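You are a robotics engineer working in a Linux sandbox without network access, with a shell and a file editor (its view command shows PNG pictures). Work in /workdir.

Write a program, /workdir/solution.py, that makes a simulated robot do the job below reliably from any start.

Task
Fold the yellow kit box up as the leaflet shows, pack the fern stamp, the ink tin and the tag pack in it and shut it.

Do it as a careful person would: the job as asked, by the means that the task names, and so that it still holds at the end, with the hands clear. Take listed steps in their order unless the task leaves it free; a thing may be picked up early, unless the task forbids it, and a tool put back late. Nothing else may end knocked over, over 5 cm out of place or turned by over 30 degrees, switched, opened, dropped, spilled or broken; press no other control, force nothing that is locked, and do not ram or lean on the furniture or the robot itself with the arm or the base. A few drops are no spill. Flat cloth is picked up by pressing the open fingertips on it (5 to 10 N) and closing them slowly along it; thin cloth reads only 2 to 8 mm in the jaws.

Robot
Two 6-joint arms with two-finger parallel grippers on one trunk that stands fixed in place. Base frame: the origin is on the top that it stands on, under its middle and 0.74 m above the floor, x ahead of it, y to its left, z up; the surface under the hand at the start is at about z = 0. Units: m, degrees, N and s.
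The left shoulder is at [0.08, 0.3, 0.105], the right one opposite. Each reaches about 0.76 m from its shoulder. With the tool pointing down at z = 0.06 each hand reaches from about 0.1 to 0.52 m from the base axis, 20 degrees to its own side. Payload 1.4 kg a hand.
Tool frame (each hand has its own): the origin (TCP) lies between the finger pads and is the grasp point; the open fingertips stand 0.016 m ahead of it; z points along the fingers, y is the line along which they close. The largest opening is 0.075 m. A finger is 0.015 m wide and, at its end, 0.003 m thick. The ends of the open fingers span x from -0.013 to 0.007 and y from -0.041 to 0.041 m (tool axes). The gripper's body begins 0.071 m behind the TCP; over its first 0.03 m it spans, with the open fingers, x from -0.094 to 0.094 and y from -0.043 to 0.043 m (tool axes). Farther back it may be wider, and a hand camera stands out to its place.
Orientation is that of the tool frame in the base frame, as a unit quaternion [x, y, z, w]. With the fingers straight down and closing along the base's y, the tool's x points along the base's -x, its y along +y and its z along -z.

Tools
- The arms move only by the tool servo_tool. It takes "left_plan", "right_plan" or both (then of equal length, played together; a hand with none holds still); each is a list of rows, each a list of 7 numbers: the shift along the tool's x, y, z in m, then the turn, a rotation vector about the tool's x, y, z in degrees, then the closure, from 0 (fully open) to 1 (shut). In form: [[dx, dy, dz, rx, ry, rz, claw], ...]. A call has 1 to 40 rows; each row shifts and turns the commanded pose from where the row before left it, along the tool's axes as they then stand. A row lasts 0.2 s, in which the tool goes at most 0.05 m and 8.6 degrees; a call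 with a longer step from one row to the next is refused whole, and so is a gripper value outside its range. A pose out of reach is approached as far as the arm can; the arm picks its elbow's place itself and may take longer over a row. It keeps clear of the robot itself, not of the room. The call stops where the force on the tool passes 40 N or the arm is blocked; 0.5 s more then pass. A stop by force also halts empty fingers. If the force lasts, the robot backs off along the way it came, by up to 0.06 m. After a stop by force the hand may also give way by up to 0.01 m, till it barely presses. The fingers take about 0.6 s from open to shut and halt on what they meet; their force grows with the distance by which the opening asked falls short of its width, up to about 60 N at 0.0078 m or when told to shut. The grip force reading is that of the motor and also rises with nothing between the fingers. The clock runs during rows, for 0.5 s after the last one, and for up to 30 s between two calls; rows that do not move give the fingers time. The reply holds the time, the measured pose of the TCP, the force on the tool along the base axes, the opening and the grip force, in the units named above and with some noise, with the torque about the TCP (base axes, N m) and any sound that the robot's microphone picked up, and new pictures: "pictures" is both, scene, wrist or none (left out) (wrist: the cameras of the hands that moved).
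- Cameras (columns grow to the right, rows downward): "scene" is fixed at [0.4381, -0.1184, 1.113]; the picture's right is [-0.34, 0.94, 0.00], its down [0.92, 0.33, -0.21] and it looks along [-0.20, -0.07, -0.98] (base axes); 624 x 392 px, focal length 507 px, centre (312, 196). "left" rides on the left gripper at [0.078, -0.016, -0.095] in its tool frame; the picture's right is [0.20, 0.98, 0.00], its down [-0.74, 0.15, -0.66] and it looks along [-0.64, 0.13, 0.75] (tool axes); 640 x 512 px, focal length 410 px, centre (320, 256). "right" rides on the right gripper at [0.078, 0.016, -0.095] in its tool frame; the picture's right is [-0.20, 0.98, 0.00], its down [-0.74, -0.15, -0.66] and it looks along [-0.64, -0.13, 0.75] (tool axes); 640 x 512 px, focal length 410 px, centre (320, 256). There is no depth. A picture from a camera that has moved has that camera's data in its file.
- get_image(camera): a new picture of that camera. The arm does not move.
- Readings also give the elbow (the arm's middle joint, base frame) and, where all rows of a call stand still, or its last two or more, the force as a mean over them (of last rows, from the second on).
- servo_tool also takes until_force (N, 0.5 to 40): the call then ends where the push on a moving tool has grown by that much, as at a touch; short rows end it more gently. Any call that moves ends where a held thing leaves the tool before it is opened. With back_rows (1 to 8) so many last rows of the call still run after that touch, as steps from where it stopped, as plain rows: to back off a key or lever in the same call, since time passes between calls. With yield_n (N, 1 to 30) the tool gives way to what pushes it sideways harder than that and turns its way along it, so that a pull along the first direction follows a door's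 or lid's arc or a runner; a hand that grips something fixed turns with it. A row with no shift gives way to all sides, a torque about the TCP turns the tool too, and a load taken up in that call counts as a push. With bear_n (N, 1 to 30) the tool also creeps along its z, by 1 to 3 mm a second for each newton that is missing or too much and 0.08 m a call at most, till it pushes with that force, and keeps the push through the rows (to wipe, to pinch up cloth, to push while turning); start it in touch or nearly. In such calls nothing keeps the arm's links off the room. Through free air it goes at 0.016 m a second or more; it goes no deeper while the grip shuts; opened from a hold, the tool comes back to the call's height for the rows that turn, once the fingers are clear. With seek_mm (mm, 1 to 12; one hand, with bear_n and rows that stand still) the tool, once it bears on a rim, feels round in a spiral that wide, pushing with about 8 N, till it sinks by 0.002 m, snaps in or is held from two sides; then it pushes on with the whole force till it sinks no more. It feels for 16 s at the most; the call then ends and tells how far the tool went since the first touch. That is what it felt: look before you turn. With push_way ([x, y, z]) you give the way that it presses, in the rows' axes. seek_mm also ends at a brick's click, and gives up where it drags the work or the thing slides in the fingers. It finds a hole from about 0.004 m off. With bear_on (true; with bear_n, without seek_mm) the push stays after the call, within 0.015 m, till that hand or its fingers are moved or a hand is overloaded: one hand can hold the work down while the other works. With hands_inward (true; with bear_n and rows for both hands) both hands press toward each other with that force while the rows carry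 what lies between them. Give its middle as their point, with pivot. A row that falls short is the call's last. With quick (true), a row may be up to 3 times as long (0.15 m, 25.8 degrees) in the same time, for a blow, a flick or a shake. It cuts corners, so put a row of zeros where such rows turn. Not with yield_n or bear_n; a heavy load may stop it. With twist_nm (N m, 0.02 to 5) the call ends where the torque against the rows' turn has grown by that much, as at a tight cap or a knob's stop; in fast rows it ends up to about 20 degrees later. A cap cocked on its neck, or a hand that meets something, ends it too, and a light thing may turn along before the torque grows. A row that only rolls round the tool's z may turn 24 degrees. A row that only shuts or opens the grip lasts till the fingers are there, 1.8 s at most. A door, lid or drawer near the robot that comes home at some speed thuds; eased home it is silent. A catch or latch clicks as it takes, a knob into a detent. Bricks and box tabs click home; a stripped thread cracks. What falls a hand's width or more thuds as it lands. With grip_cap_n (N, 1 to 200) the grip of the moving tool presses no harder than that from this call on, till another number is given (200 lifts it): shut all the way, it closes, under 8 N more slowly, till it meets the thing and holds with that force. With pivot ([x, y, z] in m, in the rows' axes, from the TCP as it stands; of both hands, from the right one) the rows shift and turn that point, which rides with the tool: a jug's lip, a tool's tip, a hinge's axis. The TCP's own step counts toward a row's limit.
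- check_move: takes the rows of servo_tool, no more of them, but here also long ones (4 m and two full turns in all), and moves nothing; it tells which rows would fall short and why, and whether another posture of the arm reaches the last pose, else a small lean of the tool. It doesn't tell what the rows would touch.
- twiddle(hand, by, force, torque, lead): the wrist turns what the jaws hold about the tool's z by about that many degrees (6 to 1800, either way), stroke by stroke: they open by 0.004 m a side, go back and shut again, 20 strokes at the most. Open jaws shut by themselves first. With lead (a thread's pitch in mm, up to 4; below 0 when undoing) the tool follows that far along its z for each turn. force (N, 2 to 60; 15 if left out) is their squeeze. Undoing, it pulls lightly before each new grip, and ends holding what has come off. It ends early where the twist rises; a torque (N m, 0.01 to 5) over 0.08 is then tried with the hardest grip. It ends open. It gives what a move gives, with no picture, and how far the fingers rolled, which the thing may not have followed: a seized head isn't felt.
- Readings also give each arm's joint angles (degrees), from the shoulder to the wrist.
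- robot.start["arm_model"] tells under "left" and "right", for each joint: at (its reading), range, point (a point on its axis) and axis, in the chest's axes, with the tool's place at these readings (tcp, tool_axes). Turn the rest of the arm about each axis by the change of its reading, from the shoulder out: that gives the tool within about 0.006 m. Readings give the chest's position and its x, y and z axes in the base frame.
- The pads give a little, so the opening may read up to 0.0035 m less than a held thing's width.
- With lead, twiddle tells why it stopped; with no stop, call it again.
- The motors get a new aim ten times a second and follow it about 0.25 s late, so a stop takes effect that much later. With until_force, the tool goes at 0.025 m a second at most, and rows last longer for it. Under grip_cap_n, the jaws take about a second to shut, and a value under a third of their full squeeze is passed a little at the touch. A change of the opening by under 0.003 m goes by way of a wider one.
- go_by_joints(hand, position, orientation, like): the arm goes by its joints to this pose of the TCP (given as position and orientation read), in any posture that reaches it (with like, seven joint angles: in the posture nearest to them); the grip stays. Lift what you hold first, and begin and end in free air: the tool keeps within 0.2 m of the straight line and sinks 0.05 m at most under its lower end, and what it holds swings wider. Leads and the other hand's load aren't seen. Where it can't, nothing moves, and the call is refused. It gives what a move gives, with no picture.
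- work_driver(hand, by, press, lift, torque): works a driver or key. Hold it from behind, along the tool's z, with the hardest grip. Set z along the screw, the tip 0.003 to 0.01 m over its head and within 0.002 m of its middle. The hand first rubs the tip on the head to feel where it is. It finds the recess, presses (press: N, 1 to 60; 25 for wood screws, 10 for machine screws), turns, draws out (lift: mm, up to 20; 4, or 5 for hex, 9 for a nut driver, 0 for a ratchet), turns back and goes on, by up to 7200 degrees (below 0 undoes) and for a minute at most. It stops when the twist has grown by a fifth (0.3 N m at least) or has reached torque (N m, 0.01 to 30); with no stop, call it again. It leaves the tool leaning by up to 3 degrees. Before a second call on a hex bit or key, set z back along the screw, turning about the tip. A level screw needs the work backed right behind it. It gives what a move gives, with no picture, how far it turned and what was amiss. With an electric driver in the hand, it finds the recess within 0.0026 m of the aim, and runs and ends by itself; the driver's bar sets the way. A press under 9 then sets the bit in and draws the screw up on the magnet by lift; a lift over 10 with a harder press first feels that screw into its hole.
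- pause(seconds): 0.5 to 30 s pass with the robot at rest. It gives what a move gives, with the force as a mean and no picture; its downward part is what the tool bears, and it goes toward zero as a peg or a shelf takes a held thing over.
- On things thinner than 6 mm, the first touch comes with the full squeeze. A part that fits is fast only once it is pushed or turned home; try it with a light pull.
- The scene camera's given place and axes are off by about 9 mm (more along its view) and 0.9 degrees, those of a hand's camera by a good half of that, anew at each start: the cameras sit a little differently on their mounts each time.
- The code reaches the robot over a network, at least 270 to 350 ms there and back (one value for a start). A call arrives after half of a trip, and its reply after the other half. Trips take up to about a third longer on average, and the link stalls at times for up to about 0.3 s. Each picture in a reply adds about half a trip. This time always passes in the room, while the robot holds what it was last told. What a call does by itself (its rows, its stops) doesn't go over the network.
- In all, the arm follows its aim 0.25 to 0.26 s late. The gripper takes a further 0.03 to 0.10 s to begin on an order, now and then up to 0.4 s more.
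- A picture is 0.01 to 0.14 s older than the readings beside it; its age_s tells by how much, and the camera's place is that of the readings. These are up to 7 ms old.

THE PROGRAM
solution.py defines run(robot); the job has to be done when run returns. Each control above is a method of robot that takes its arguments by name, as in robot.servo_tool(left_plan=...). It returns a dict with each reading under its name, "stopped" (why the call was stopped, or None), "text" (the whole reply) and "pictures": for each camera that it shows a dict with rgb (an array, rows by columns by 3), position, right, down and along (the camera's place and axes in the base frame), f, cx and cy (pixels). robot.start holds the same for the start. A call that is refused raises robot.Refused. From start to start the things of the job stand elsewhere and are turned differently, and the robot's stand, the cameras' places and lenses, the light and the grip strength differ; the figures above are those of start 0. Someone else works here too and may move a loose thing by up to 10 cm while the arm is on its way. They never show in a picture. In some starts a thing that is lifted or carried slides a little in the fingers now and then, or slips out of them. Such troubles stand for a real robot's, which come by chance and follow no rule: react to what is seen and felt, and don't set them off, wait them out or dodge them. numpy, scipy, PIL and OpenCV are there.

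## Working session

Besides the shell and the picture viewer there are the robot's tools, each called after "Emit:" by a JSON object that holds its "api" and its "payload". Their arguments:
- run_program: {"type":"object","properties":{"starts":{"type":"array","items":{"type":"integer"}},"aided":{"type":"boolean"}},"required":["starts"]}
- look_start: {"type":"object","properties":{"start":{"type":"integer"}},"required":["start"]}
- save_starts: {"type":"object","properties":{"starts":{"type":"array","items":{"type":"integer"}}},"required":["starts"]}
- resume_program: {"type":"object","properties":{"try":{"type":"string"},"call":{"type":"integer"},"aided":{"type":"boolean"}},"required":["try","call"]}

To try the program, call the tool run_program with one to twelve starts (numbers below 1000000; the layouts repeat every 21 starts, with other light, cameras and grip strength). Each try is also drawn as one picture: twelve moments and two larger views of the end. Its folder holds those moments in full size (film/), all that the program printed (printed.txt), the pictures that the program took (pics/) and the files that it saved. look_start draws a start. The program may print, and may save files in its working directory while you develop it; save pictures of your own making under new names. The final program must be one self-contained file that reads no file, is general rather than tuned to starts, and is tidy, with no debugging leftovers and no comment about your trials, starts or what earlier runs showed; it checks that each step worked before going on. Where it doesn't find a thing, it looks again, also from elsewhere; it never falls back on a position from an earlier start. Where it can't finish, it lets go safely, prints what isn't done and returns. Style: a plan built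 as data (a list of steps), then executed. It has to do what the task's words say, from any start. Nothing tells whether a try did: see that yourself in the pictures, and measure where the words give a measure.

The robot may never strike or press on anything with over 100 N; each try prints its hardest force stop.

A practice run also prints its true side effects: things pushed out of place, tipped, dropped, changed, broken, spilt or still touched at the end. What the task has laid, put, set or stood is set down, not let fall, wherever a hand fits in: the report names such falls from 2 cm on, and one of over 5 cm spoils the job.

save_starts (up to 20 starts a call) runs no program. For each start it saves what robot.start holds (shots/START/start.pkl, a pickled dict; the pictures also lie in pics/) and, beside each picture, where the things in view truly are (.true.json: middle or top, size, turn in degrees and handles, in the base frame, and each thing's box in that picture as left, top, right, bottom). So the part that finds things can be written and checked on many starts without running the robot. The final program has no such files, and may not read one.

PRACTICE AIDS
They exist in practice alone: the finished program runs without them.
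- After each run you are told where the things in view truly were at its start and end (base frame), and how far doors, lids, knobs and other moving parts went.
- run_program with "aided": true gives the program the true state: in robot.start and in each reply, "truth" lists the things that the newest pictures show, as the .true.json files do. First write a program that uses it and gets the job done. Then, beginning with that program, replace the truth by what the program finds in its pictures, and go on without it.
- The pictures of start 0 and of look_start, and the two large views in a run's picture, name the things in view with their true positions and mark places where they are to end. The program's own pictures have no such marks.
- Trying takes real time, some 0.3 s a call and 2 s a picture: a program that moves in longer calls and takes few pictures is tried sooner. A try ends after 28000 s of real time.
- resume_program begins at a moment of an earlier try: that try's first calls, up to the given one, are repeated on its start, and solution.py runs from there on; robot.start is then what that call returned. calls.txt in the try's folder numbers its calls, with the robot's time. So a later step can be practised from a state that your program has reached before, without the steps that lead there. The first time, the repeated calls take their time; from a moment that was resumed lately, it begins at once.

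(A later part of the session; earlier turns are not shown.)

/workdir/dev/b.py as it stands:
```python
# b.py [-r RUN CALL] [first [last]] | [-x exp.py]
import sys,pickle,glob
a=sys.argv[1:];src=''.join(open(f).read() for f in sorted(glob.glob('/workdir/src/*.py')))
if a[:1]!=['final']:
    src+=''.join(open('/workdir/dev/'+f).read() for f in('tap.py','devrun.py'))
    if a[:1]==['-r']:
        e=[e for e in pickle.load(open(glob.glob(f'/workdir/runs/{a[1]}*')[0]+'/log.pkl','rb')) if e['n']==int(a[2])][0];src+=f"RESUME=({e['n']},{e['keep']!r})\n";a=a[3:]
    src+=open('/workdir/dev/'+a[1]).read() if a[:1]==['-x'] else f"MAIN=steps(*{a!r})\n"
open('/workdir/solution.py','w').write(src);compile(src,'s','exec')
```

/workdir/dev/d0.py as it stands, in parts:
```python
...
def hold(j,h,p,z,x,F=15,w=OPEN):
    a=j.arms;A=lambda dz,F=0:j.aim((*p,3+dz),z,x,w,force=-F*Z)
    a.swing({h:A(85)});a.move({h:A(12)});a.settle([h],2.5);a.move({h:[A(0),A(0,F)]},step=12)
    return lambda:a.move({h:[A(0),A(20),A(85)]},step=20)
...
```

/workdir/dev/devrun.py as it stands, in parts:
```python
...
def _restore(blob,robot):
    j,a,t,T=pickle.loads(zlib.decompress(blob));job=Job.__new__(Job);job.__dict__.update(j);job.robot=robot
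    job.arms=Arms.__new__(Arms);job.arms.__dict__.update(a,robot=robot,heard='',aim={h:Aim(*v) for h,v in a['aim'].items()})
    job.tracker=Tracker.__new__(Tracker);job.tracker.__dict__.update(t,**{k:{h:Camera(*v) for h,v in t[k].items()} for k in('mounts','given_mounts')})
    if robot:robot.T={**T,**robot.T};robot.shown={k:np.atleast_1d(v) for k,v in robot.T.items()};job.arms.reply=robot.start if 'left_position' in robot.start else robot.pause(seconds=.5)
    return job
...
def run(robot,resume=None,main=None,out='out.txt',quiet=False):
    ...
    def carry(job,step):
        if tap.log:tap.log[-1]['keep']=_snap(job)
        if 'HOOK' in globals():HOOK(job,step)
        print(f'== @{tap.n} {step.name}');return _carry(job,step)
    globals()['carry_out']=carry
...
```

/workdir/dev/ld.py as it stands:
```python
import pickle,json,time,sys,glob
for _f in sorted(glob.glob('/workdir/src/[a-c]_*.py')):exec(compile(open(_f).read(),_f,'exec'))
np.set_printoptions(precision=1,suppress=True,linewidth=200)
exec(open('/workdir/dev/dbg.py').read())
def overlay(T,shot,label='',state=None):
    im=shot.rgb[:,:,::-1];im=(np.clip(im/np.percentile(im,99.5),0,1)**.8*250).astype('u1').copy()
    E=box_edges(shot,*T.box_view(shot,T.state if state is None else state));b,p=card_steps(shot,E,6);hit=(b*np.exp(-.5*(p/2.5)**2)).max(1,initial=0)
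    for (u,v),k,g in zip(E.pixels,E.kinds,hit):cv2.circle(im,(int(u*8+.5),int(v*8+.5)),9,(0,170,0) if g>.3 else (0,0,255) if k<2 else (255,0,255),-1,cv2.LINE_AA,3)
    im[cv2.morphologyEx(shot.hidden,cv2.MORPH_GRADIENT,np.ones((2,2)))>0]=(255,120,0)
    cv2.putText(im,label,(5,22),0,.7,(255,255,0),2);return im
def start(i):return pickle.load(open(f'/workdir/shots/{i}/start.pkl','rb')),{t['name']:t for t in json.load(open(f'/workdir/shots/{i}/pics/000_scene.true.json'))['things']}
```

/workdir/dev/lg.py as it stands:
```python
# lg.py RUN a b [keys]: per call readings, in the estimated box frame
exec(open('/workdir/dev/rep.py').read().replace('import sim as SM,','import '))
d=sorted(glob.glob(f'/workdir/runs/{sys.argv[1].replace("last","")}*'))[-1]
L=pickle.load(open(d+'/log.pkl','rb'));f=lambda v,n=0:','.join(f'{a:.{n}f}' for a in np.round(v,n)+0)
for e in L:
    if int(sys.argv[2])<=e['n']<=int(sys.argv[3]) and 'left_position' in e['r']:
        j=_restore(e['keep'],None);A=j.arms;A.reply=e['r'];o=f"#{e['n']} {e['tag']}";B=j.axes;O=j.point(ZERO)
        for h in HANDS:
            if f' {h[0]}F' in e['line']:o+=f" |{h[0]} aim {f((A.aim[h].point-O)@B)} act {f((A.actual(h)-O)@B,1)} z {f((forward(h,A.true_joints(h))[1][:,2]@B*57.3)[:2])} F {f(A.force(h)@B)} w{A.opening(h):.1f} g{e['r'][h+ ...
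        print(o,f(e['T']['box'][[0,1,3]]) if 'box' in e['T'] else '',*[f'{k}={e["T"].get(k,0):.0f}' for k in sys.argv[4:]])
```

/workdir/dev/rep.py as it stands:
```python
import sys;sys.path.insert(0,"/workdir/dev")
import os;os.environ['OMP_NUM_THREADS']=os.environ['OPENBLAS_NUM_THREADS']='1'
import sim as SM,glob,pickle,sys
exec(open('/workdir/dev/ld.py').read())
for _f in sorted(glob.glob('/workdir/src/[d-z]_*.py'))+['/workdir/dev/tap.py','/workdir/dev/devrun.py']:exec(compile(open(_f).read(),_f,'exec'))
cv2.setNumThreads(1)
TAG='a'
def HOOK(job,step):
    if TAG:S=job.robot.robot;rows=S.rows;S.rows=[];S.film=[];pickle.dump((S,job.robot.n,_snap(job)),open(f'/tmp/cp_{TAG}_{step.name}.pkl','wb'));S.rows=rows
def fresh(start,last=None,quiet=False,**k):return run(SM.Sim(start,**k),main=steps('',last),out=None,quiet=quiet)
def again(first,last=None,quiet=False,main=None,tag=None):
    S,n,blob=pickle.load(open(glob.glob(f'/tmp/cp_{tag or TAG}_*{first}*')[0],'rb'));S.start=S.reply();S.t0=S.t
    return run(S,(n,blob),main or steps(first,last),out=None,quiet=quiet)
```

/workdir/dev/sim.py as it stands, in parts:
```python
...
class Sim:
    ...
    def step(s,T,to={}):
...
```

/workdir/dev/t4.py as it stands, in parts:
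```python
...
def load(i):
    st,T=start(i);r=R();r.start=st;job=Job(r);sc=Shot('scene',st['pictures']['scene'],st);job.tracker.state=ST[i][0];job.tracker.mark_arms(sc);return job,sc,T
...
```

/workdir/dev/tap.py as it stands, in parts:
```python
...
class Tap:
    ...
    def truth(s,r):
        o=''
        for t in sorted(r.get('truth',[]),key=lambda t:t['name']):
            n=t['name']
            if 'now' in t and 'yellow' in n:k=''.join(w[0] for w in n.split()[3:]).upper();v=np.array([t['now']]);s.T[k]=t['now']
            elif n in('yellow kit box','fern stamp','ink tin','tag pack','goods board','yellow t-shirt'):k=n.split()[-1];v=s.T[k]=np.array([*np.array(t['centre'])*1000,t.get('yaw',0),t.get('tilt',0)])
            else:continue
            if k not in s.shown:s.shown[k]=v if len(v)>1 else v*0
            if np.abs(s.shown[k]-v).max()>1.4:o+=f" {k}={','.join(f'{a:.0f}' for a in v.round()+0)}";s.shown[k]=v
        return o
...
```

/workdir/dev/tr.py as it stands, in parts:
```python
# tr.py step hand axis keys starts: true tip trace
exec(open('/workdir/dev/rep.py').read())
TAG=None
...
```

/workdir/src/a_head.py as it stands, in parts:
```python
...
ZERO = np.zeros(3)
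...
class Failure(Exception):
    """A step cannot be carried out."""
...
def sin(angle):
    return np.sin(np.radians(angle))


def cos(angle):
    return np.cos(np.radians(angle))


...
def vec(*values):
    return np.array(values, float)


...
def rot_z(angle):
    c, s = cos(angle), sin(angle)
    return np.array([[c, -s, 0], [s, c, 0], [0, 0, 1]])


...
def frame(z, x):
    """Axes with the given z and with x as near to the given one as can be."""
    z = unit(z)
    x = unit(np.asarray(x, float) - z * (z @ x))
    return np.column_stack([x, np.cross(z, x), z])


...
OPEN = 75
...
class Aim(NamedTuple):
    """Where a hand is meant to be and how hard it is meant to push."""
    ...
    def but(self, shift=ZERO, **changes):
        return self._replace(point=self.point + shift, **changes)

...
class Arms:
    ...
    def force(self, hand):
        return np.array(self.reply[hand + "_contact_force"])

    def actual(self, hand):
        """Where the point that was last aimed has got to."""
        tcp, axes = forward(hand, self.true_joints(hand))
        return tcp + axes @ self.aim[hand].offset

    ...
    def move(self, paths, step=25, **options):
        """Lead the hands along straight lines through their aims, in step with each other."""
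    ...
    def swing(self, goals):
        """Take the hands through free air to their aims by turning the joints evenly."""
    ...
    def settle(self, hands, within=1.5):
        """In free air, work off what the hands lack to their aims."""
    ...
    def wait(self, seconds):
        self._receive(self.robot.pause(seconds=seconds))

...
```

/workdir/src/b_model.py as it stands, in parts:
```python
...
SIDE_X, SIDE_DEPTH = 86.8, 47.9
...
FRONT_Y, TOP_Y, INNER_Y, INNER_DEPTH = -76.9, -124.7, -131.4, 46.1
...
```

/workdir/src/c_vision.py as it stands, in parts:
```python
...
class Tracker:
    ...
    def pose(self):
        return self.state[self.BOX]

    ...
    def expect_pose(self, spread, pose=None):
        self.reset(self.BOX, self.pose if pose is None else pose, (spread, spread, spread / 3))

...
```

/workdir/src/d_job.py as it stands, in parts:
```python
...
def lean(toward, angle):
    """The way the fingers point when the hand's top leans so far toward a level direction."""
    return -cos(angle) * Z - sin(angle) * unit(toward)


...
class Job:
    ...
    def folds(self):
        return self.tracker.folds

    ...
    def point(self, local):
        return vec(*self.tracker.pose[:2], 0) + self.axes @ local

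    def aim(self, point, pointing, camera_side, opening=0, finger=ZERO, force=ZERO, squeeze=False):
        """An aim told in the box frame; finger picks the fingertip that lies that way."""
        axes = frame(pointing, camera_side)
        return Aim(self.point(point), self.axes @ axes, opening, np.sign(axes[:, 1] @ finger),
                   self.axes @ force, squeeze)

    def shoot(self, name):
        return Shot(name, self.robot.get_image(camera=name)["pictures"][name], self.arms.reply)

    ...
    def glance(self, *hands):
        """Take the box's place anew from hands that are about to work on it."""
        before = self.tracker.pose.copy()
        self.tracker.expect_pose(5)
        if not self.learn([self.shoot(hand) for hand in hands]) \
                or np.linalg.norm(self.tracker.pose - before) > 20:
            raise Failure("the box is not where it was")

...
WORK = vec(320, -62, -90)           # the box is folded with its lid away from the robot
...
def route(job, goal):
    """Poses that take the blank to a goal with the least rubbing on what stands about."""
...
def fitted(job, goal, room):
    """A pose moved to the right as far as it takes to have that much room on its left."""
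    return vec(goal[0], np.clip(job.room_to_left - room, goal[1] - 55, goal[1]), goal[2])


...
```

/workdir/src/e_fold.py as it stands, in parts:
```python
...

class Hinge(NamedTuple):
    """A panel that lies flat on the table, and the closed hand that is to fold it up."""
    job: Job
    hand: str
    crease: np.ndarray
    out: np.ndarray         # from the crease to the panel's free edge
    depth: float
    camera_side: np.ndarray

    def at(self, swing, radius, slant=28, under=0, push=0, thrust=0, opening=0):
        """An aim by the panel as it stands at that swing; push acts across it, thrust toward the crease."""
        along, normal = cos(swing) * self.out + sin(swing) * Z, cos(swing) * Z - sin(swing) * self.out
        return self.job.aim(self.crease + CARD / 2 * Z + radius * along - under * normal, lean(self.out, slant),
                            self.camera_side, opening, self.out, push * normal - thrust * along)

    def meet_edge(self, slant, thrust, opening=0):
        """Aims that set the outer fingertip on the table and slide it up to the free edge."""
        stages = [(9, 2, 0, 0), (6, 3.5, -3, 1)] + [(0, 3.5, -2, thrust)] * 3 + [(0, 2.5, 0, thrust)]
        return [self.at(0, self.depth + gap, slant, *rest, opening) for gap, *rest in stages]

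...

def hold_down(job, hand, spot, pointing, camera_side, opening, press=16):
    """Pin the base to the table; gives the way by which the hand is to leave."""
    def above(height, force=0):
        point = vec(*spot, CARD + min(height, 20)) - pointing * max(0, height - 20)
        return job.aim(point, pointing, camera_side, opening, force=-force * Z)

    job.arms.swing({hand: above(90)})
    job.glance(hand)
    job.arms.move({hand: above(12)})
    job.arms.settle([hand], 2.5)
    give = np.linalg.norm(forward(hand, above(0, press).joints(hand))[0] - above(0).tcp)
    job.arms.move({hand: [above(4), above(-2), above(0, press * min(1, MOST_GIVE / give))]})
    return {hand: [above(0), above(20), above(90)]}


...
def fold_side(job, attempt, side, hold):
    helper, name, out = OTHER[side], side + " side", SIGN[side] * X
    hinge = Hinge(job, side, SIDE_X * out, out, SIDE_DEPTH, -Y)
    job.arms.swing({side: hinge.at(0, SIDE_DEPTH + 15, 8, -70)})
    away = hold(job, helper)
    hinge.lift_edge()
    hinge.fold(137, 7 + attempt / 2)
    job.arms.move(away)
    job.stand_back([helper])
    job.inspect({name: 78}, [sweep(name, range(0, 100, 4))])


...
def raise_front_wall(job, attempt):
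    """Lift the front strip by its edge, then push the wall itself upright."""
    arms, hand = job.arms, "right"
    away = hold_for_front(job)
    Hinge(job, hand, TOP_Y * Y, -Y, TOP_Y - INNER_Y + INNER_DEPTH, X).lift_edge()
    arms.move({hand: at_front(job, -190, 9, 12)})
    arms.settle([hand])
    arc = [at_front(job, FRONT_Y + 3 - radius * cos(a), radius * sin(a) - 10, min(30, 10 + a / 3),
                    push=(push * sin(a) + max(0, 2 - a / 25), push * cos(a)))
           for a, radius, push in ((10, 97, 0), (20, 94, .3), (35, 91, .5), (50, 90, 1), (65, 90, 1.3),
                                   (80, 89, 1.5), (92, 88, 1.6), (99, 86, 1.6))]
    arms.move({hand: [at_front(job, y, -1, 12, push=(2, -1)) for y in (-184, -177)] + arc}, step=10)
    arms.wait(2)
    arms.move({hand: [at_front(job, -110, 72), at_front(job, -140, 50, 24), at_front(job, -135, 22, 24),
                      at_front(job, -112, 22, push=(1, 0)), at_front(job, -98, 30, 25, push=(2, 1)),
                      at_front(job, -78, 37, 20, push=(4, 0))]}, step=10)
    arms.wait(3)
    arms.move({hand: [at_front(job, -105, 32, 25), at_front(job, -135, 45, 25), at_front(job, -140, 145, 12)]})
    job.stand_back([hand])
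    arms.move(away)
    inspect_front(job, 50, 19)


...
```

Emit:
{"api": "run_program", "payload": {"starts": [12,15], "aided": true}}

```text
start 12: the program ran to its end; ended at 442 s after 206 calls; force stops 0; side effects: none; picture: runs/038_start12/film.png
truly, at the start (base frame, m): yellow kit box middle [0.163, -0.112, 0.002], turned -1.0 degrees; fern stamp middle [0.371, -0.436, 0.015], turned 90.0 degrees; yellow kit box inside top [0.163, -0.11, 0.003], turned -1.0 degrees; ink tin middle [0.283, -0.436, 0.015], turned 90.0 degrees; tag pack middle [0.195, -0.435, 0.015], turned 90.0 degrees; orange t-shirt middle [0.272, -0.6, 0.03], its own corners (two of the hem, then the upper outer ends) [[0.243, -0.572, 0.001], [0.243, -0.592, 0.003], [0.291, -0.685, 0.001], [0.211, -0.532, 0.006]], the middle of its top edge [0.385, -0.558, 0.006], 21% lying open; yellow t-shirt middle [0.25, 0.234, 0.032], its own corners (two of the hem, then the upper outer ends) [[0.282, 0.212, 0.001], [0.282, 0.232, 0.003], [0.234, 0.324, 0.001], [0.314, 0.172, 0.006]], the middle of its top edge [0.138, 0.2, 0.004], 21% lying open; folded teal t-shirt middle [0.025, -0.625, 0.031], turned 91.0 degrees; baren knob middle [0.155, -0.78, 0.017], turned -90.0 degrees; folded teal t-shirt middle [0.015, -0.629, 0.01], turned 89.0 degrees; goods board middle [0.283, -0.436, 0.003], turned 90.0 degrees; yellow kit box right lid wing middle [0.265, 0.086, 0.002], turned to -0.0 degrees (shut 90.0, open 0.0); yellow kit box lid flap middle [0.166, 0.175, 0.003], turned to 0.0 degrees (shut 90.0, open 0.0); yellow kit box lid middle [0.165, 0.084, 0.002], turned to 0.4 degrees (shut 90.0, open 0.0); yellow kit box right back ear middle [0.274, -0.013, 0.002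], turned to -0.0 degrees (shut 90.0, open 0.0); yellow kit box inner wall middle [0.161, -0.267, 0.002], turned to 0.0 degrees (shut 90.0, open 0.0)
truly, at the end (base frame, m): yellow kit box middle [0.163, -0.115, 0.002], turned -1.0 degrees; fern stamp middle [0.371, -0.436, 0.015], turned 90.0 degrees; yellow kit box inside top [0.163, -0.114, 0.003], turned -1.0 degrees; ink tin middle [0.283, -0.436, 0.015], turned 90.0 degrees; tag pack middle [0.195, -0.435, 0.015], turned 90.0 degrees; yellow kit box wall top middle [0.161, -0.243, 0.002], turned to -0.0 degrees (shut 90.0, open 0.0); yellow kit box inner wall middle [0.161, -0.27, 0.002], turned to -0.0 degrees (shut 90.0, open 0.0); yellow kit box front wall middle [0.161, -0.216, 0.002], turned to 0.0 degrees (shut 90.0, open 0.0); yellow kit box lid middle [0.166, 0.081, 0.003], turned to 0.2 degrees (shut 90.0, open 0.0); yellow kit box right lid wing middle [0.266, 0.083, 0.003], turned to -0.0 degrees (shut 90.0, open 0.0); yellow kit box lid flap middle [0.167, 0.172, 0.004], turned to 0.1 degrees (shut 90.0, open 0.0); yellow kit box right front ear middle [0.272, -0.219, 0.002], turned to 0.0 degrees (shut 90.0, open 0.0); yellow kit box back wall middle [0.164, -0.015, 0.002], turned to 0.4 degrees (shut 90.0, open 0.0); yellow kit box right back ear middle [0.275, -0.017, 0.002], turned to 0.2 degrees (shut 90.0, open 0.0); yellow t-shirt middle [0.25, 0.234, 0.032], its own corners (two of the hem, then the upper outer ends) [[0.282, 0.212, 0.001], [0.282, 0.232, 0.003], [0.234, 0.324, 0.001], [0.314, 0.172, 0.006]], the middle of its top edge [0.138, 0.2, 0.004], 21% lying open; yellow kit box left front ear middle [0.051, -0.216, 0.002], turned to 0.0 degrees (shut 90.0, open 0.0)
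truly, parts that move: yellow kit box right lid wing turns from 90 (shut) to 0 (open) degrees: -0 at the start, -0 to -0 on the way, -0 at the end; yellow kit box lid flap turns from 90 (shut) to 0 (open) degrees: 0 at the start, 0 to 0.1 on the way, 0.1 at the end; yellow kit box lid turns from 90 (shut) to 0 (open) degrees: 0.4 at the start, 0.2 to 0.4 on the way, 0.2 at the end; yellow kit box right back ear turns from 90 (shut) to 0 (open) degrees: -0 at the start, -0 to 0.2 on the way, 0.2 at the end; yellow kit box inner wall turns from 90 (shut) to 0 (open) degrees: 0 at the start, 0 to 0 on the way, -0 at the end; yellow kit box back wall turns from 90 (shut) to 0 (open) degrees: 0.2 at the start, 0.2 to 0.4 on the way, 0.4 at the end; yellow kit box right side turns from 90 (shut) to 0 (open) degrees: -0 at the start, -0 to 0.6 on the way, 0 at the end; yellow kit box left side turns from 90 (shut) to 0 (open) degrees: -0 at the start, -0 to 0.2 on the way, 0.2 at the end

start 15: the program ran to its end; ended at 784 s after 367 calls; force stops 0; side effects: none; picture: runs/038_start15/film.png
truly, at the start (base frame, m): yellow kit box middle [0.24, -0.214, 0.002], turned 23.0 degrees; fern stamp middle [0.382, -0.492, 0.015], turned 89.0 degrees; yellow kit box inside top [0.239, -0.212, 0.003], turned 23.0 degrees; ink tin middle [0.294, -0.49, 0.015], turned 89.0 degrees; tag pack middle [0.206, -0.488, 0.015], turned 89.0 degrees; folded teal t-shirt middle [0.075, -0.675, 0.031], turned 91.0 degrees; orange t-shirt middle [0.325, -0.644, 0.032], its own corners (two of the hem, then the upper outer ends) [[0.293, -0.622, 0.001], [0.293, -0.642, 0.003], [0.341, -0.734, 0.001], [0.261, -0.582, 0.006]], the middle of its top edge [0.436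, -0.61, 0.004], 21% lying open; folded teal t-shirt middle [0.065, -0.679, 0.01], turned 89.0 degrees; yellow t-shirt middle [0.3, 0.184, 0.032], its own corners (two of the hem, then the upper outer ends) [[0.332, 0.162, 0.001], [0.332, 0.182, 0.003], [0.284, 0.274, 0.001], [0.364, 0.122, 0.006]], the middle of its top edge [0.189, 0.15, 0.004], 21% lying open; goods board middle [0.294, -0.49, 0.003], turned 89.0 degrees; baren knob middle [0.205, -0.83, 0.017], turned -90.0 degrees; yellow kit box left front ear middle [0.178, -0.351, 0.002], turned to -0.0 degrees (shut 90.0, open 0.0); yellow kit box inner wall middle [0.3, -0.357, 0.002], turned to 0.0 degrees (shut 90.0, open 0.0); baren cover middle [0.175, -0.935, 0.011], turned 90.0 degrees; yellow kit box wall top middle [0.29, -0.332, 0.002], turned to -0.0 degrees (shut 90.0, open 0.0); yellow kit box right lid wing middle [0.255, 0.009, 0.002], turned to 0.0 degrees (shut 90.0, open 0.0)
truly, at the end (base frame, m): yellow kit box middle [0.32, -0.118, 0.002], turned -91.0 degrees; fern stamp middle [0.382, -0.492, 0.015], turned 89.0 degrees; yellow kit box inside top [0.322, -0.118, 0.003], turned -91.0 degrees; ink tin middle [0.294, -0.49, 0.015], turned 89.0 degrees; tag pack middle [0.206, -0.488, 0.015], turned 89.0 degrees; yellow kit box right front ear middle [0.216, -0.209, 0.025], turned to -0.0 degrees (shut 90.0, open 0.0); yellow t-shirt middle [0.3, 0.184, 0.032], its own corners (two of the hem, then the upper outer ends) [[0.332, 0.162, 0.001], [0.332, 0.182, 0.003], [0.284, 0.274, 0.001], [0.364, 0.122, 0.006]], the middle of its top edge [0.189, 0.15, 0.004], 21% lying open; yellow kit box right side middle [0.318, -0.211, 0.025], turned to 74.4 degrees (shut 90.0, open 0.0); yellow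 kit box left front ear middle [0.219, -0.006, 0.002], turned to 0.5 degrees (shut 90.0, open 0.0); yellow kit box left side middle [0.322, -0.008, 0.002], turned to -0.0 degrees (shut 90.0, open 0.0); yellow kit box front wall middle [0.219, -0.117, 0.002], turned to 0.4 degrees (shut 90.0, open 0.0); yellow kit box wall top middle [0.192, -0.116, 0.002], turned to -0.0 degrees (shut 90.0, open 0.0); yellow kit box inner wall middle [0.165, -0.116, 0.002], turned to -0.0 degrees (shut 90.0, open 0.0); yellow kit box left back ear middle [0.422, -0.01, 0.002], turned to 0.4 degrees (shut 90.0, open 0.0); yellow kit box right back ear middle [0.418, -0.213, 0.025], turned to 0.0 degrees (shut 90.0, open 0.0); goods board middle [0.294, -0.49, 0.003], turned 89.0 degrees
truly, parts that move: yellow kit box left front ear turns from 90 (shut) to 0 (open) degrees: -0 at the start, -0 to 0.9 on the way, 0.5 at the end; yellow kit box inner wall turns from 90 (shut) to 0 (open) degrees: 0 at the start, 0 to 0 on the way, -0 at the end; yellow kit box wall top turns from 90 (shut) to 0 (open) degrees: -0 at the start, -0 to -0 on the way, -0 at the end; yellow kit box right lid wing turns from 90 (shut) to 0 (open) degrees: 0 at the start, 0 to 0.1 on the way, 0 at the end; yellow kit box back wall turns from 90 (shut) to 0 (open) degrees: -0 at the start, -1.2 to 0.7 on the way, 0.2 at the end; yellow kit box right side turns from 90 (shut) to 0 (open) degrees: 0 at the start, 0 to 128.8 on the way, 74.4 at the end; yellow kit box left side turns from 90 (shut) to 0 (open) degrees: 0 at the start, 0 to 13 on the way, -0 at the end; yellow kit box right back ear turns from 90 (shut) to 0 (open) degrees: 0 at the start, 0 to 0.1 on the way, 0 at the end
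```

```bash
cd /workdir; for d in runs/038*; do cut -c1-130 $d/out.txt | grep -v see1 | head -60; done
```

```text
== @0 find the flat box
   @10 see3 0.92 -6.9,-3.5,0.3
   @19 see3 0.84 -4.9,-1.6,0.4
== @21 fold the right side up
   @69 see3 0.93 -6.0,-0.7,0.0 RS~-2
   @114 see3 0.93 -5.7,-1.2,0.0 RS~-2
#119 hold_down t256 lF0,1,24 w0  box=163,-114,2,-1,0  
   @158 see3 0.93 -5.5,-0.8,0.1 RS~-2
   @206 see3 0.93 -5.2,-1.2,0.1 RS~-2
NOT DONE fold the right side up
== @206 end t=440.2
== @0 find the flat box
   @10 see3 0.94 -8.3,-2.0,0.2
   @19 see3 0.95 3.8,1.9,1.0
== @21 fold the right side up
#48 lift_edge t97 rF0,0,0 w50  box=239,-216,2,23,0  
   @69 see3 0.93 -0.4,1.9,0.7 RS~-1
#74 hold_down t160 lF-1,1,18 w0  box=239,-218,2,22,0  
#84 lift_edge t180 rF6,2,-2 w51  RS=24  
#86 lift_edge t185 rF-1,-1,0 w50  RS=8  
#88 fold t193 rF10,2,3 w0  box=223,-224,2,21,0 RS=19  
#90 fold t203 rF1,0,-1 w0  RS=13  
   @97 see3 0.94 -0.4,1.7,0.3 RS~11
#106 lift_edge t236 rF6,1,-1 w51  RS=42  
#108 lift_edge t241 rF0,-1,0 w50  RS=20  
#110 fold t249 rF8,2,3 w0  RS=82  
#112 fold t259 rF2,1,0 w0  box=223,-226,2,21,0 RS=46  
   @119 see3 0.96 0.3,1.3,0.2 RS~45
#126 hold_down t287 lF-1,2,18 w0  box=224,-228,2,21,0  
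#133 lift_edge t298 rF1,1,-2 w50  RS=72  
#135 lift_edge t303 rF-2,-1,-1 w50  RS=46  
#141 lift_edge t312 rF2,0,-3 w50  RS=72  
#143 lift_edge t317 rF-1,0,-1 w50  RS=46  
#150 lift_edge t328 rF2,1,-2 w50  RS=74  
#152 lift_edge t333 rF-2,1,0 w50  RS=46  
#157 lift_edge t342 rF2,1,-4 w50  RS=73  
#159 lift_edge t347 rF0,0,0 w50  RS=46  
#162 fold t357 rF6,2,2 w0  RS=128  
#164 fold t366 rF-1,-1,-1 w0  RS=75  
   @171 see3 0.95 -0.5,1.4,-0.1 RS~75
== @171 turn the box to face the robot
#175 slide t389 rF1,1,0 w2  box=223,-230,2,21,0 RS=90  
#176 slide t398 rF2,0,1 w2  box=315,-160,3,-86,1  
#177 slide t400 rF-2,0,-1 w2  box=318,-121,3,-91,1  
#178 slide t404 rF0,-1,-1 w44  box=320,-117,2,-91,0 RS=75  
   @183 see3 0.92 -0.3,1.6,0.6 RS~75
== @183 fold the left side up
   @229 see3 0.95 -0.4,0.7,0.5 LS~-1
   @273 see3 0.94 -0.0,1.1,0.7 LS~-2
#293 lift_edge t629 lF-1,8,-2 w51  LS=13  
#294 lift_edge t632  LS=0  
   @320 see3 0.91 0.2,0.4,0.8 LS~-2
   @367 see3 0.92 0.1,0.2,0.8 LS~-2
NOT DONE fold the left side up
== @367 end t=782.6
```

```bash
cd /workdir; python3 dev/lg.py 038_start12 28 33; cat > dev/e10.py <<'E'
def MAIN(job):
    job.robot.quiet=True;A=job.arms;h='right'
    H=Hinge(job,h,SIDE_X*X,X,SIDE_DEPTH,-Y);d=H.depth
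    def st():
        p=(A.actual(h)-job.point(ZERO))@job.axes;r=job.robot.T['RS'];f=A.force(h)@job.axes
        return f' [{p[0]-48*cos(r)-SIDE_X:.1f},{p[1]:.0f},{p[2]-48*sin(r):.1f} {r:.1f} F{f[0]:.0f},{f[2]:.0f}]'
    for s0,F,w,n in((8,6,50,1),(8,6,50,12),(8,9,50,12),(20,6,30,12),(-3,6,0,1),(-3,6,0,12),(-3,9,0,12),(40,6,20,12)):
        A.move({h:[H.at(0,d+12,s0,-22,opening=w),H.at(0,d+9,s0,-9,opening=w)]});m=H.meet_edge(s0,F,w);o=''
        for a in(m[:2],m[2:-1],m[-1:],[H.at(a,d,s0,2.5-1.5*a/9,a/25,F,w) for a in np.linspace(0,9,n+1)[1:]]):
            A.move({h:a},step=8);o+=st()
        print((s0,F,w,n),o)
E
python3 dev/b.py -r 038_start12 29 -x e10.py
```

```text
#29 lift_edge |r aim 146,1,10 act 144.8,2.3,11.0 z -8,0 F 1,0,1 w49.6 g0 163,-112,-1
#30 settle |r aim 146,1,10 act 145.2,1.2,10.4 z -8,0 F 0,0,0 w49.6 g0 163,-112,-1
#31 lift_edge |r aim 126,0,29 act 93.0,-10.9,23.5 z -15,-3 F 0,0,0 w49.6 g0 163,-112,-1
#32 lift_edge 163,-112,-1
#33 lift_edge |r aim 147,0,36 act 148.5,-1.4,36.4 z -8,0 F -1,0,-1 w49.6 g0 163,-112,-1
```

Emit:
{"api": "resume_program", "payload": {"try": "038_start12", "call": 29, "aided": true}}

```text
start 12: the program ran to its end; ended at 139 s after 40 calls; force stops 0; side effects: kit box is still touched; picture: runs/039_start12/film.png
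truly, at the start (base frame, m): yellow kit box middle [0.163, -0.112, 0.002], turned -1.0 degrees; fern stamp middle [0.371, -0.436, 0.015], turned 90.0 degrees; yellow kit box inside top [0.163, -0.11, 0.003], turned -1.0 degrees; ink tin middle [0.283, -0.436, 0.015], turned 90.0 degrees; tag pack middle [0.195, -0.435, 0.015], turned 90.0 degrees; orange t-shirt middle [0.272, -0.6, 0.03], its own corners (two of the hem, then the upper outer ends) [[0.243, -0.572, 0.001], [0.243, -0.592, 0.003], [0.291, -0.685, 0.001], [0.211, -0.532, 0.006]], the middle of its top edge [0.385, -0.558, 0.006], 21% lying open; yellow t-shirt middle [0.25, 0.234, 0.032], its own corners (two of the hem, then the upper outer ends) [[0.282, 0.212, 0.001], [0.282, 0.232, 0.003], [0.234, 0.324, 0.001], [0.314, 0.172, 0.006]], the middle of its top edge [0.138, 0.2, 0.004], 21% lying open; folded teal t-shirt middle [0.025, -0.625, 0.031], turned 91.0 degrees; baren knob middle [0.155, -0.78, 0.017], turned -90.0 degrees; folded teal t-shirt middle [0.015, -0.629, 0.01], turned 89.0 degrees; goods board middle [0.283, -0.436, 0.003], turned 90.0 degrees; yellow kit box right lid wing middle [0.265, 0.086, 0.002], turned to -0.0 degrees (shut 90.0, open 0.0); yellow kit box lid flap middle [0.166, 0.175, 0.003], turned to 0.0 degrees (shut 90.0, open 0.0); yellow kit box lid middle [0.165, 0.084, 0.002], turned to 0.4 degrees (shut 90.0, open 0.0); yellow kit box right back ear middle [0.274, -0.013, 0.002], turned to -0.0 degrees (shut 90.0, open 0.0); yellow kit box inner wall middle [0.161, -0.267, 0.002], turned to 0.0 degrees (shut 90.0, open 0.0)
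truly, at the end (base frame, m): yellow kit box middle [0.158, -0.113, 0.002], turned -2.0 degrees; fern stamp middle [0.371, -0.436, 0.015], turned 90.0 degrees; yellow kit box inside top [0.158, -0.111, 0.003], turned -2.0 degrees; ink tin middle [0.283, -0.436, 0.015], turned 90.0 degrees; tag pack middle [0.195, -0.435, 0.015], turned 90.0 degrees; yellow kit box right side middle [0.269, -0.117, 0.002], turned to 0.0 degrees (shut 90.0, open 0.0); yellow kit box back wall middle [0.161, -0.012, 0.002], turned to 0.4 degrees (shut 90.0, open 0.0); yellow kit box left back ear middle [0.051, -0.009, 0.002], turned to 0.2 degrees (shut 90.0, open 0.0); yellow kit box left side middle [0.048, -0.11, 0.002], turned to 0.2 degrees (shut 90.0, open 0.0); yellow kit box right back ear middle [0.272, -0.016, 0.002], turned to 0.2 degrees (shut 90.0, open 0.0); yellow kit box right front ear middle [0.265, -0.219, 0.002], turned to 0.1 degrees (shut 90.0, open 0.0); yellow kit box lid middle [0.164, 0.083, 0.002], turned to 0.3 degrees (shut 90.0, open 0.0); yellow kit box front wall middle [0.155, -0.214, 0.002], turned to 0.2 degrees (shut 90.0, open 0.0); yellow kit box left lid wing middle [0.064, 0.089, 0.002], turned to -0.0 degrees (shut 90.0, open 0.0); yellow kit box left front ear middle [0.044, -0.212, 0.002], turned to 0.3 degrees (shut 90.0, open 0.0); yellow kit box inner wall middle [0.153, -0.268, 0.002], turned to 0.0 degrees (shut 90.0, open 0.0)
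truly, parts that move: yellow kit box right lid wing turns from 90 (shut) to 0 (open) degrees: -0 at the start, -0 to -0 on the way, -0 at the end; yellow kit box lid flap turns from 90 (shut) to 0 (open) degrees: 0 at the start, 0 to 0 on the way, 0 at the end; yellow kit box lid turns from 90 (shut) to 0 (open) degrees: 0.4 at the start, 0.2 to 0.4 on the way, 0.3 at the end; yellow kit box right back ear turns from 90 (shut) to 0 (open) degrees: -0 at the start, -0 to 0.2 on the way, 0.2 at the end; yellow kit box inner wall turns from 90 (shut) to 0 (open) degrees: 0 at the start, 0 to 0 on the way, 0 at the end; yellow kit box back wall turns from 90 (shut) to 0 (open) degrees: 0.2 at the start, 0.2 to 0.4 on the way, 0.4 at the end; yellow kit box right side turns from 90 (shut) to 0 (open) degrees: -0 at the start, -0 to 6.4 on the way, 0 at the end; yellow kit box left side turns from 90 (shut) to 0 (open) degrees: -0 at the start, -0 to 0.2 on the way, 0.2 at the end
```

```bash
cd /workdir; ./o
```

```text
runs/039_start12
(8, 6, 50, 1)  [5.8,1,-0.9 0.0 F1,7] [-3.7,1,-0.3 0.0 F6,2] [-3.5,1,0.0 0.0 F5,-0] [-3.3,1,0.4 4.0 F6,-2]
(8, 6, 50, 12)  [6.3,0,-1.8 1.0 F1,5] [-3.7,1,-1.3 1.0 F6,3] [-3.6,1,-1.1 1.1 F4,-1] [-3.5,1,-0.6 5.3 F6,-1]
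(8, 9, 50, 12)  [5.7,0,-1.2 0.5 F2,6] [-5.0,1,-0.7 0.4 F9,2] [-4.8,1,-0.3 0.5 F8,-0] [-4.9,1,-0.0 4.0 F8,-1]
(20, 6, 30, 12)  [7.0,0,-0.2 0.4 F1,6] [-5.2,2,1.2 0.0 F6,2] [-5.2,2,1.4 0.1 F5,-1] [-31.7,-5,14.7 0.9 F1,1]
(-3, 6, 0, 1)  [6.4,1,-1.8 0.9 F3,6] [-2.0,1,-1.4 0.8 F7,2] [-1.7,1,-1.1 1.0 F6,-0] [-2.0,1,-1.1 6.4 F4,-2]
(-3, 6, 0, 12)  [6.5,0,-1.6 0.7 F2,6] [-2.2,1,-1.2 0.7 F7,2] [-1.9,1,-1.0 0.9 F5,-1] [-2.0,1,-0.9 6.4 F6,-2]
(-3, 9, 0, 12)  [6.0,-0,-1.6 0.7 F2,6] [-3.3,1,-1.4 0.7 F9,2] [-2.9,1,-1.1 1.6 F9,0] [-3.7,-0,-0.9 5.3 F8,-1]
(40, 6, 20, 12)  [8.5,0,1.7 0.0 F2,6] [-8.3,-0,2.9 0.0 F6,4] [-8.1,-0,3.1 0.0 F5,2] [-24.0,-3,13.7 0.0 F1,1]
== @69 end t=138.6
```

```bash
cd /workdir; python3 - <<'E'
s=open('src/e_fold.py').read()
a=s.index('    def at(self, swing');b=s.index('def hold_down(')
s=s[:a]+'''    def at(self, swing, gap=2, slant=0, below=0, push=0, thrust=0):
        """An aim by the free edge as it stands at that swing; push acts across the panel, thrust along it."""
        along, normal = cos(swing) * self.out + sin(swing) * Z, cos(swing) * Z - sin(swing) * self.out
        return self.job.aim(self.crease + (self.depth + gap) * along - below * Z, lean(self.out, slant),
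                            self.camera_side, force=push * normal - thrust * along)

    def approach(self, swing=0):
        arms = self.job.arms
        arms.swing({self.hand: self.at(0, 10, below=-70)})
        self.job.glance(self.hand)
        arms.move({self.hand: self.at(0, 10, below=-10)})
        arms.settle([self.hand], 2.5)

    def rub_up(self, swing, slant):
        """Set the fingertips on the table against the cut edge and take it up with them; tells if it held."""
        arms, hand = self.job.arms, self.hand
        meet = [self.at(0, 8, -2, 1, -2), self.at(0, 1, -2, 2, -3, RUB), self.at(0, 1, -2, 2, -2, RUB),
                self.at(0, 1, -2, 1, 0, RUB)]
        arms.move({hand: meet + [self.at(swing * share, 1, slant * share, 0, swing * share / 15, RUB)
                                 for share in (.25, .5, .75, 1)]}, step=9)
        arms.wait(2)
        held = (arms.aim[hand].point - arms.actual(hand)) @ self.job.axes @ self.out < 18
        arms.move({hand: [self.at(swing, 3, slant, -8 * (not held)), self.at(swing / 2, 12, -2, -6)]}, step=14)
        return held

    def lift_edge(self):
        """Each lift leaves the edge a little higher, and so gives the next one more hold."""
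        self.approach()
        level = 0
        for _ in range(10):
            level = level + 1 if self.rub_up(*LIFTS[level]) else max(0, level - 1)
            if level == len(LIFTS):
                return
        raise Failure("the edge slips off the fingers")

    def fold(self, start, angle, push):
        """Take the raised edge up, push the panel over, and hold it there to set."""
        def on_way(swing, push):
            over = np.interp(swing, (55, 95), (0, 1))
            return self.at(swing, 2 - 16 * over, np.interp(swing, (10, 70), (8, 28)),
                           10 * (1 - over) + 4 * over * cos(swing), push, 3 * (1 - over))

        arms, hand = self.job.arms, self.hand
        arms.move({hand: [on_way(start, 0).but(self.job.axes @ self.out * 16, force=ZERO)] + [
            on_way(a, 1 + (push - 1) * (a / angle) ** 2) for a in np.linspace(start, angle, 10)]}, step=9)
        arms.wait(5)
        arms.move({hand: [on_way(a, push * max(0, a - 90) / (angle - 90)) for a in np.linspace(angle, 85, 4)]
                   + [self.at(50, -6, 28), self.at(55, 45, 20)]}, step=14)


'''+s[b:]
s=s.replace('class Hinge(','RUB = 7                                     # the thrust with which an edge is rubbed up\nLIFTS = [(9, -5), (16, -10), (34, -8)]      # swing of the panel and slant of the hand\n\n\nclass Hinge(')
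s=s.replace("hinge.at(0, SIDE_DEPTH + 15, 8, -70)","hinge.at(0, 15, below=-75)").replace('''    hinge.lift_edge()
    hinge.fold(137, 7 + attempt / 2)''','''    hinge.fold(job.folds[name], 137, 7 + attempt / 2)''').replace('''        arms, hand = self.job.arms, self.hand
        arms.move({hand: [on_way(start''','''        arms, hand = self.job.arms, self.hand
        self.approach()
        if start < 12:
            self.lift_edge()
            start = 12
        arms.move({hand: [on_way(start''').replace('''        self.approach()
        level = 0''','''        level = 0''').replace('def approach(self, swing=0)','def approach(self)').replace('''    Hinge(job, hand, TOP_Y * Y, -Y, TOP_Y - INNER_Y + INNER_DEPTH, X).lift_edge()
''','''    hinge = Hinge(job, hand, TOP_Y * Y, -Y, TOP_Y - INNER_Y + INNER_DEPTH, X)
    hinge.approach()
    hinge.lift_edge()
''')
open('src/e_fold.py','w').write(s)
s=open('dev/devrun.py').read()
s=s.replace("return _carry(job,step)","return _carry(job,step._replace(tries=min(step.tries,globals().get('TRIES',2))))")
open('dev/devrun.py','w').write(s)
s=open('dev/tap.py').read()
s=s.replace("max()>1.4:","max()>(1.4 if len(v)>1 or abs(v[0])>3 or k[-1]=='E' else .6):")
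open('dev/tap.py','w').write(s)
E
./t2 'right side' 15 5; grep -v see1 /tmp/o15 | cut -c1-120 | tail -14; python3 dev/b.py -r 038_start12 21 'right side' 'left side'
```

```text
#### start 15
== @48 end t=104.6
#### start 5
fold the right side up: the edge slips off the fingers
#64 let_go t135 lF-2,-1,-2 w16  box=237,11,1,-29,0 t-shirt=300,391,0,0,0  
#85 rub_up t166 rF5,2,3 w-0  RS=101 {'RS-rfingroot': 27} 
#88 rub_up t173 rF6,2,1 w-0  RS=102 {'RS-rfingroot': 9} 
#91 rub_up t181 rF6,2,0 w-0  RS=103 {'RS-rfingroot': 9} 
#94 rub_up t188 rF6,3,-1 w-0  RS=103 {'RS-rfingroot': 9} 
#97 rub_up t195 rF6,2,0 w-0  RS=102 {'RS-rfingroot': 9} 
#100 rub_up t203 rF6,2,0 w-0  RS=102 {'RS-rfingroot': 9} 
#103 rub_up t210 rF5,2,-1 w-0  RS=102 {'RS-rfingroot': 9} 
#106 rub_up t218 rF5,2,0 w-0  RS=102 {'RS-rfingroot': 9} 
#109 rub_up t225 rF5,2,0 w-0  RS=102 {'RS-rfingroot': 9} 
fold the right side up: the edge slips off the fingers
#114 let_go t235 lF-1,-2,-2 w16  box=214,20,1,-33,0 {'LF-shirt': 2} 
   @19 see3 0.98 3.2,-1.8,-0.1
== @21 fold the right side up
#30 rub_up t59 rF11,4,2 w-0  RS=10  
#32 rub_up t63 rF-4,-2,-1 w-0  RS=1  
#33 rub_up t67 rF11,4,3 w-0  RS=18  
#34 rub_up t69  box=240,-215,1,23,0  
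#35 rub_up t71 rF-4,-1,-1 w-0  RS=5  
#36 rub_up t75 rF10,6,5 w-0  RS=43  
#38 rub_up t80 rF-5,-1,-1 w-0  RS=19  
#39 fold t85 rF12,4,7 w-0  RBE=-4 RFE=-3 RS=131  
#40 fold t91  RFE=-5 RS=133  
#41 fold t94 rF-2,-1,-2 w-0  RBE=0 RFE=0 RS=77  
   @48 see3 0.97 0.4,-0.6,-0.1 RS~74(77)
== @48 end t=104.6
```

Emit:
{"api": "resume_program", "payload": {"try": "038_start12", "call": 21, "aided": true}}

```text
start 12: the program ran to its end; ended at 173 s after 55 calls; force stops 0; side effects: kit box on the floor; tee yellow on the floor; tee yellow was pushed out of place; picture: runs/040_start12/film.png
truly, at the start (base frame, m): yellow kit box middle [0.163, -0.112, 0.002], turned -1.0 degrees; fern stamp middle [0.371, -0.436, 0.015], turned 90.0 degrees; yellow kit box inside top [0.163, -0.11, 0.003], turned -1.0 degrees; ink tin middle [0.283, -0.436, 0.015], turned 90.0 degrees; tag pack middle [0.195, -0.435, 0.015], turned 90.0 degrees; orange t-shirt middle [0.272, -0.6, 0.03], its own corners (two of the hem, then the upper outer ends) [[0.243, -0.572, 0.001], [0.243, -0.592, 0.003], [0.291, -0.685, 0.001], [0.211, -0.532, 0.006]], the middle of its top edge [0.385, -0.558, 0.006], 21% lying open; yellow t-shirt middle [0.25, 0.234, 0.032], its own corners (two of the hem, then the upper outer ends) [[0.282, 0.212, 0.001], [0.282, 0.232, 0.003], [0.234, 0.324, 0.001], [0.314, 0.172, 0.006]], the middle of its top edge [0.138, 0.2, 0.004], 21% lying open; folded teal t-shirt middle [0.025, -0.625, 0.031], turned 91.0 degrees; baren knob middle [0.155, -0.78, 0.017], turned -90.0 degrees; folded teal t-shirt middle [0.015, -0.629, 0.01], turned 89.0 degrees; goods board middle [0.283, -0.436, 0.003], turned 90.0 degrees; yellow kit box right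 lid wing middle [0.265, 0.086, 0.002], turned to -0.0 degrees (shut 90.0, open 0.0); yellow kit box lid flap middle [0.166, 0.175, 0.003], turned to 0.0 degrees (shut 90.0, open 0.0); yellow kit box lid middle [0.165, 0.084, 0.002], turned to 0.4 degrees (shut 90.0, open 0.0); yellow kit box right back ear middle [0.274, -0.013, 0.002], turned to -0.0 degrees (shut 90.0, open 0.0); yellow kit box inner wall middle [0.161, -0.267, 0.002], turned to 0.0 degrees (shut 90.0, open 0.0)
truly, at the end (base frame, m): fern stamp middle [0.371, -0.436, 0.015], turned 90.0 degrees; ink tin middle [0.283, -0.436, 0.015], turned 90.0 degrees; tag pack middle [0.195, -0.435, 0.015], turned 90.0 degrees; goods board middle [0.283, -0.436, 0.003], turned 90.0 degrees; orange t-shirt middle [0.272, -0.6, 0.03], its own corners (two of the hem, then the upper outer ends) [[0.243, -0.572, 0.001], [0.243, -0.592, 0.003], [0.291, -0.685, 0.001], [0.211, -0.532, 0.006]], the middle of its top edge [0.385, -0.558, 0.006], 21% lying open; folded teal t-shirt middle [0.025, -0.625, 0.031], turned 91.0 degrees; folded teal t-shirt middle [0.015, -0.629, 0.01], turned 89.0 degrees; box leaflet middle [-0.197, 0.049, 0.133], turned 88.0 degrees; flower block leaflet middle [-0.269, -0.39, 0.133], turned 90.0 degrees
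truly, parts that move: yellow kit box right lid wing turns from 90 (shut) to 0 (open) degrees: -0 at the start, -0 to -0 on the way, -0 at the end; yellow kit box lid flap turns from 90 (shut) to 0 (open) degrees: 0 at the start, 0 to 0 on the way, 0 at the end; yellow kit box lid turns from 90 (shut) to 0 (open) degrees: 0.4 at the start, -11.9 to 0.4 on the way, -11.9 at the end; yellow kit box right back ear turns from 90 (shut) to 0 (open) degrees: -0 at the start, -1.3 to 0.1 on the way, -1.2 at the end; yellow kit box inner wall turns from 90 (shut) to 0 (open) degrees: 0 at the start, 0 to 0 on the way, 0 at the end; yellow kit box back wall turns from 90 (shut) to 0 (open) degrees: 0.2 at the start, -9.6 to 0.4 on the way, -9.1 at the end; yellow kit box right side turns from 90 (shut) to 0 (open) degrees: -0 at the start, -0 to 134.9 on the way, 78.4 at the end; yellow kit box left side turns from 90 (shut) to 0 (open) degrees: -0 at the start, -0 to 0.4 on the way, 0.4 at the end
```

```bash
cd /workdir; ./o | grep -v see1 | cut -c1-120 | head -60
```

```text
runs/040_start12
== @21 fold the right side up
#30 rub_up t63 rF7,-1,-1 w0  RS=6  
#32 rub_up t67 rF-1,0,1 w0  RS=1  
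#33 rub_up t71 rF8,0,-2 w0  RS=12  
#35 rub_up t76 rF-2,0,-2 w0  RS=0  
#39 rub_up t89 rF8,1,-2 w0  RS=12  
#41 rub_up t94 rF-1,-1,0 w0  RS=2  
#42 rub_up t98 rF8,0,-1 w0  box=161,-113,2,-2,0 RS=30  
#44 rub_up t103 rF-1,-1,0 w0  RS=11  
#45 fold t108 rF5,1,4 w0  RS=135  
#47 fold t118 rF1,0,-1 w0  RS=79  
   @54 see3 0.91 -6.3,0.1,0.3 RS~79
== @54 turn the box to face the robot
#58 slide t140 rF2,0,1 w2  RS=90  
#59 slide t149 rF-1,-1,0 w2  box=318,-99,7,-90,0 BW=-8 L=-12  
#60 slide t151 rF-1,-1,-1 w2  box=328,-85,7,-90,0 BW=-10  
#61 slide t154 rF1,1,0 w44  box=393,-78,45,-94,43 RS=78  
#62 stand_back t156 lF-1,0,-1 w0 rF1,1,0 w5  box=944,91,-707,-25,170   heard: thud, thud
#63 inspect t158  box=944,93,-713,-25,169  
   @66 see3 0.00 96.0,-175.0,-65.0 BW~0(-9) L~0(-12) RS~79
   @66 see3 0.00 148.0,-108.0,142.0 BW~0(-9) L~0(-12) RS~79
turn the box to face the robot: the box cannot be made out
   @76 see3 0.00 148.0,-108.0,142.0 BW~0(-9) L~0(-12) RS~79
   @76 see3 0.01 31.0,48.0,-113.0 BW~0(-9) L~0(-12) RS~79
un
    try:(main or steps())(job)
        ~~~~~~~~~~~~~~~~~^^^^^
  File "solution.py", line 1412, in main
    if not carry_out(job,s):print('NOT DONE',s.name);return False
           ~~~~~~~~~^^^^^^^
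  File "solution.py", line 1399, in carry
    print(f'== @{tap.n} {step.name}');return _carry(job,step._replace(tries=min(step.tries,globals().get('TRIES',2))))
                                             ~~~~~~^^^^^^^^^^^^^^^^^^^^^^^^^^^^^^^^^^^^^^^^^^^^^^^^^^^^^^^^^^^^^^^^^^^
  File "solution.py", line 1328, in carry_out
    job.inspect()
    ~~~~~~~~~~~^^
  File "solution.py", line 934, in inspect
    raise Failure("the box cannot be made out")
<run_path>.Failure: the box cannot be made out

== @76 end t=171.0
```

View /workdir/runs/040_start12/film.png

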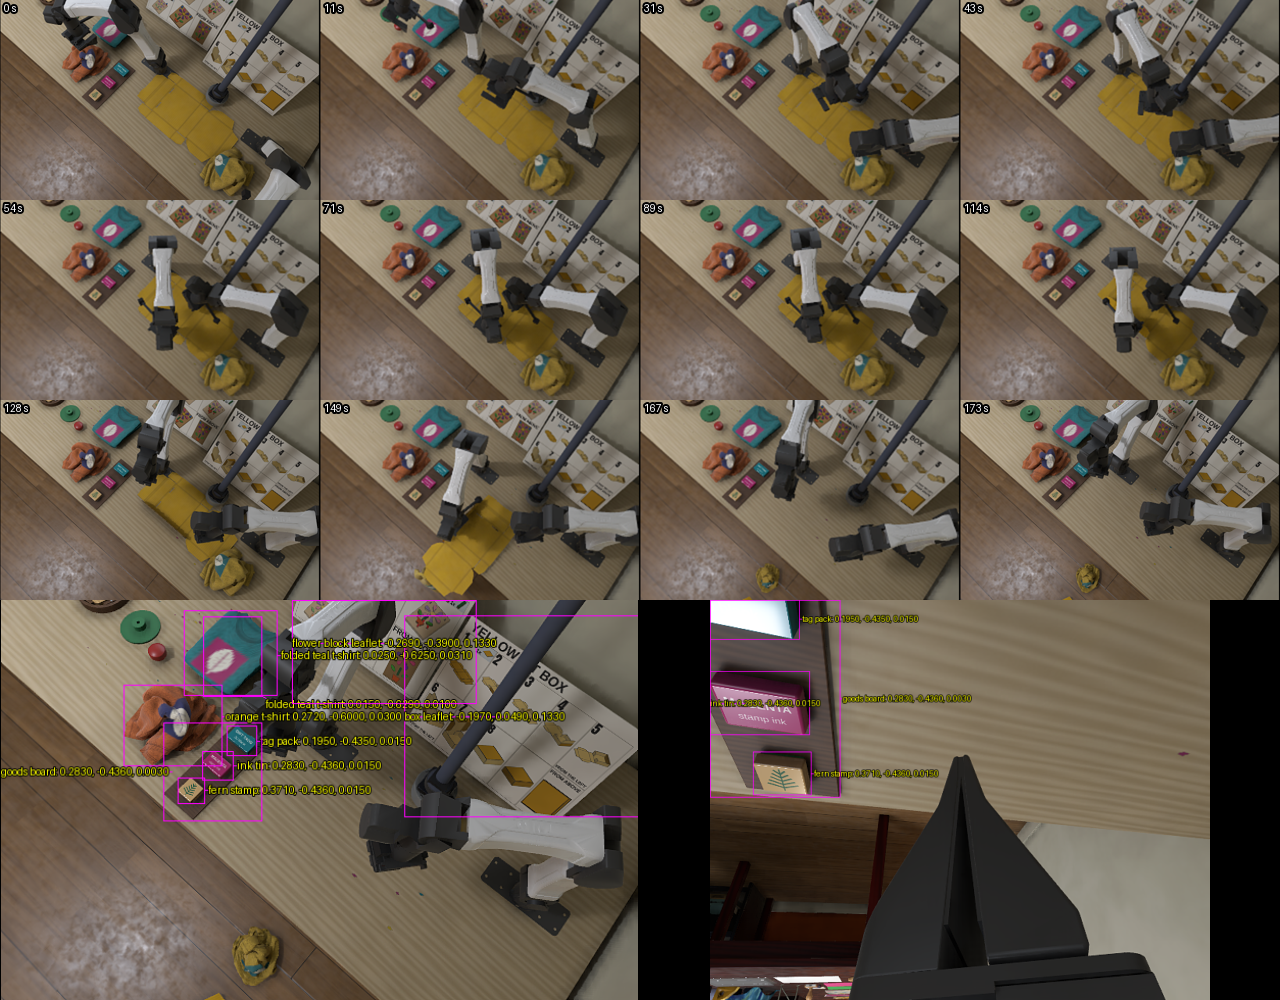

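```bash
cd /workdir; cat > dev/e10.py <<'E'
def MAIN(job):
    A=job.arms;h='right';p0=np.array(P0)
    print(route(job,fitted(job,WORK,235))[:7].round())
    for d in (20,40,60,80):
        job.tracker.expect_pose(10,p0+vec(*(rot_z(p0[2])@(-d*Y))[:2],0))
        A.move({h:job.aim((SIDE_X,0,15),-Z,-Y)},step=8,pictures='scene');print(d,job.robot.T['t-shirt'].round(),job.robot.T['box'].round())
    A.swing({'left':Aim(vec(230,150,150),frame(lean((-1,1,0),10),(-1,1,0)),OPEN)});job.shoot('left')
E
python3 - <<'E'
exec(open('/workdir/dev/rep.py').read().replace('import sim as SM,','import '))
L=pickle.load(open('runs/040_start12/log.pkl','rb'));e=[e for e in L if e['n']==58][0];j=_restore(e['keep'],None);print(j.tracker.pose)
open('dev/e10.py','a').write(f'P0={j.tracker.pose.tolist()}\n')
E
python3 dev/b.py -r 040_start12 58 -x e10.py
```

```text
[ 154.1 -115.2   -1.4]
```

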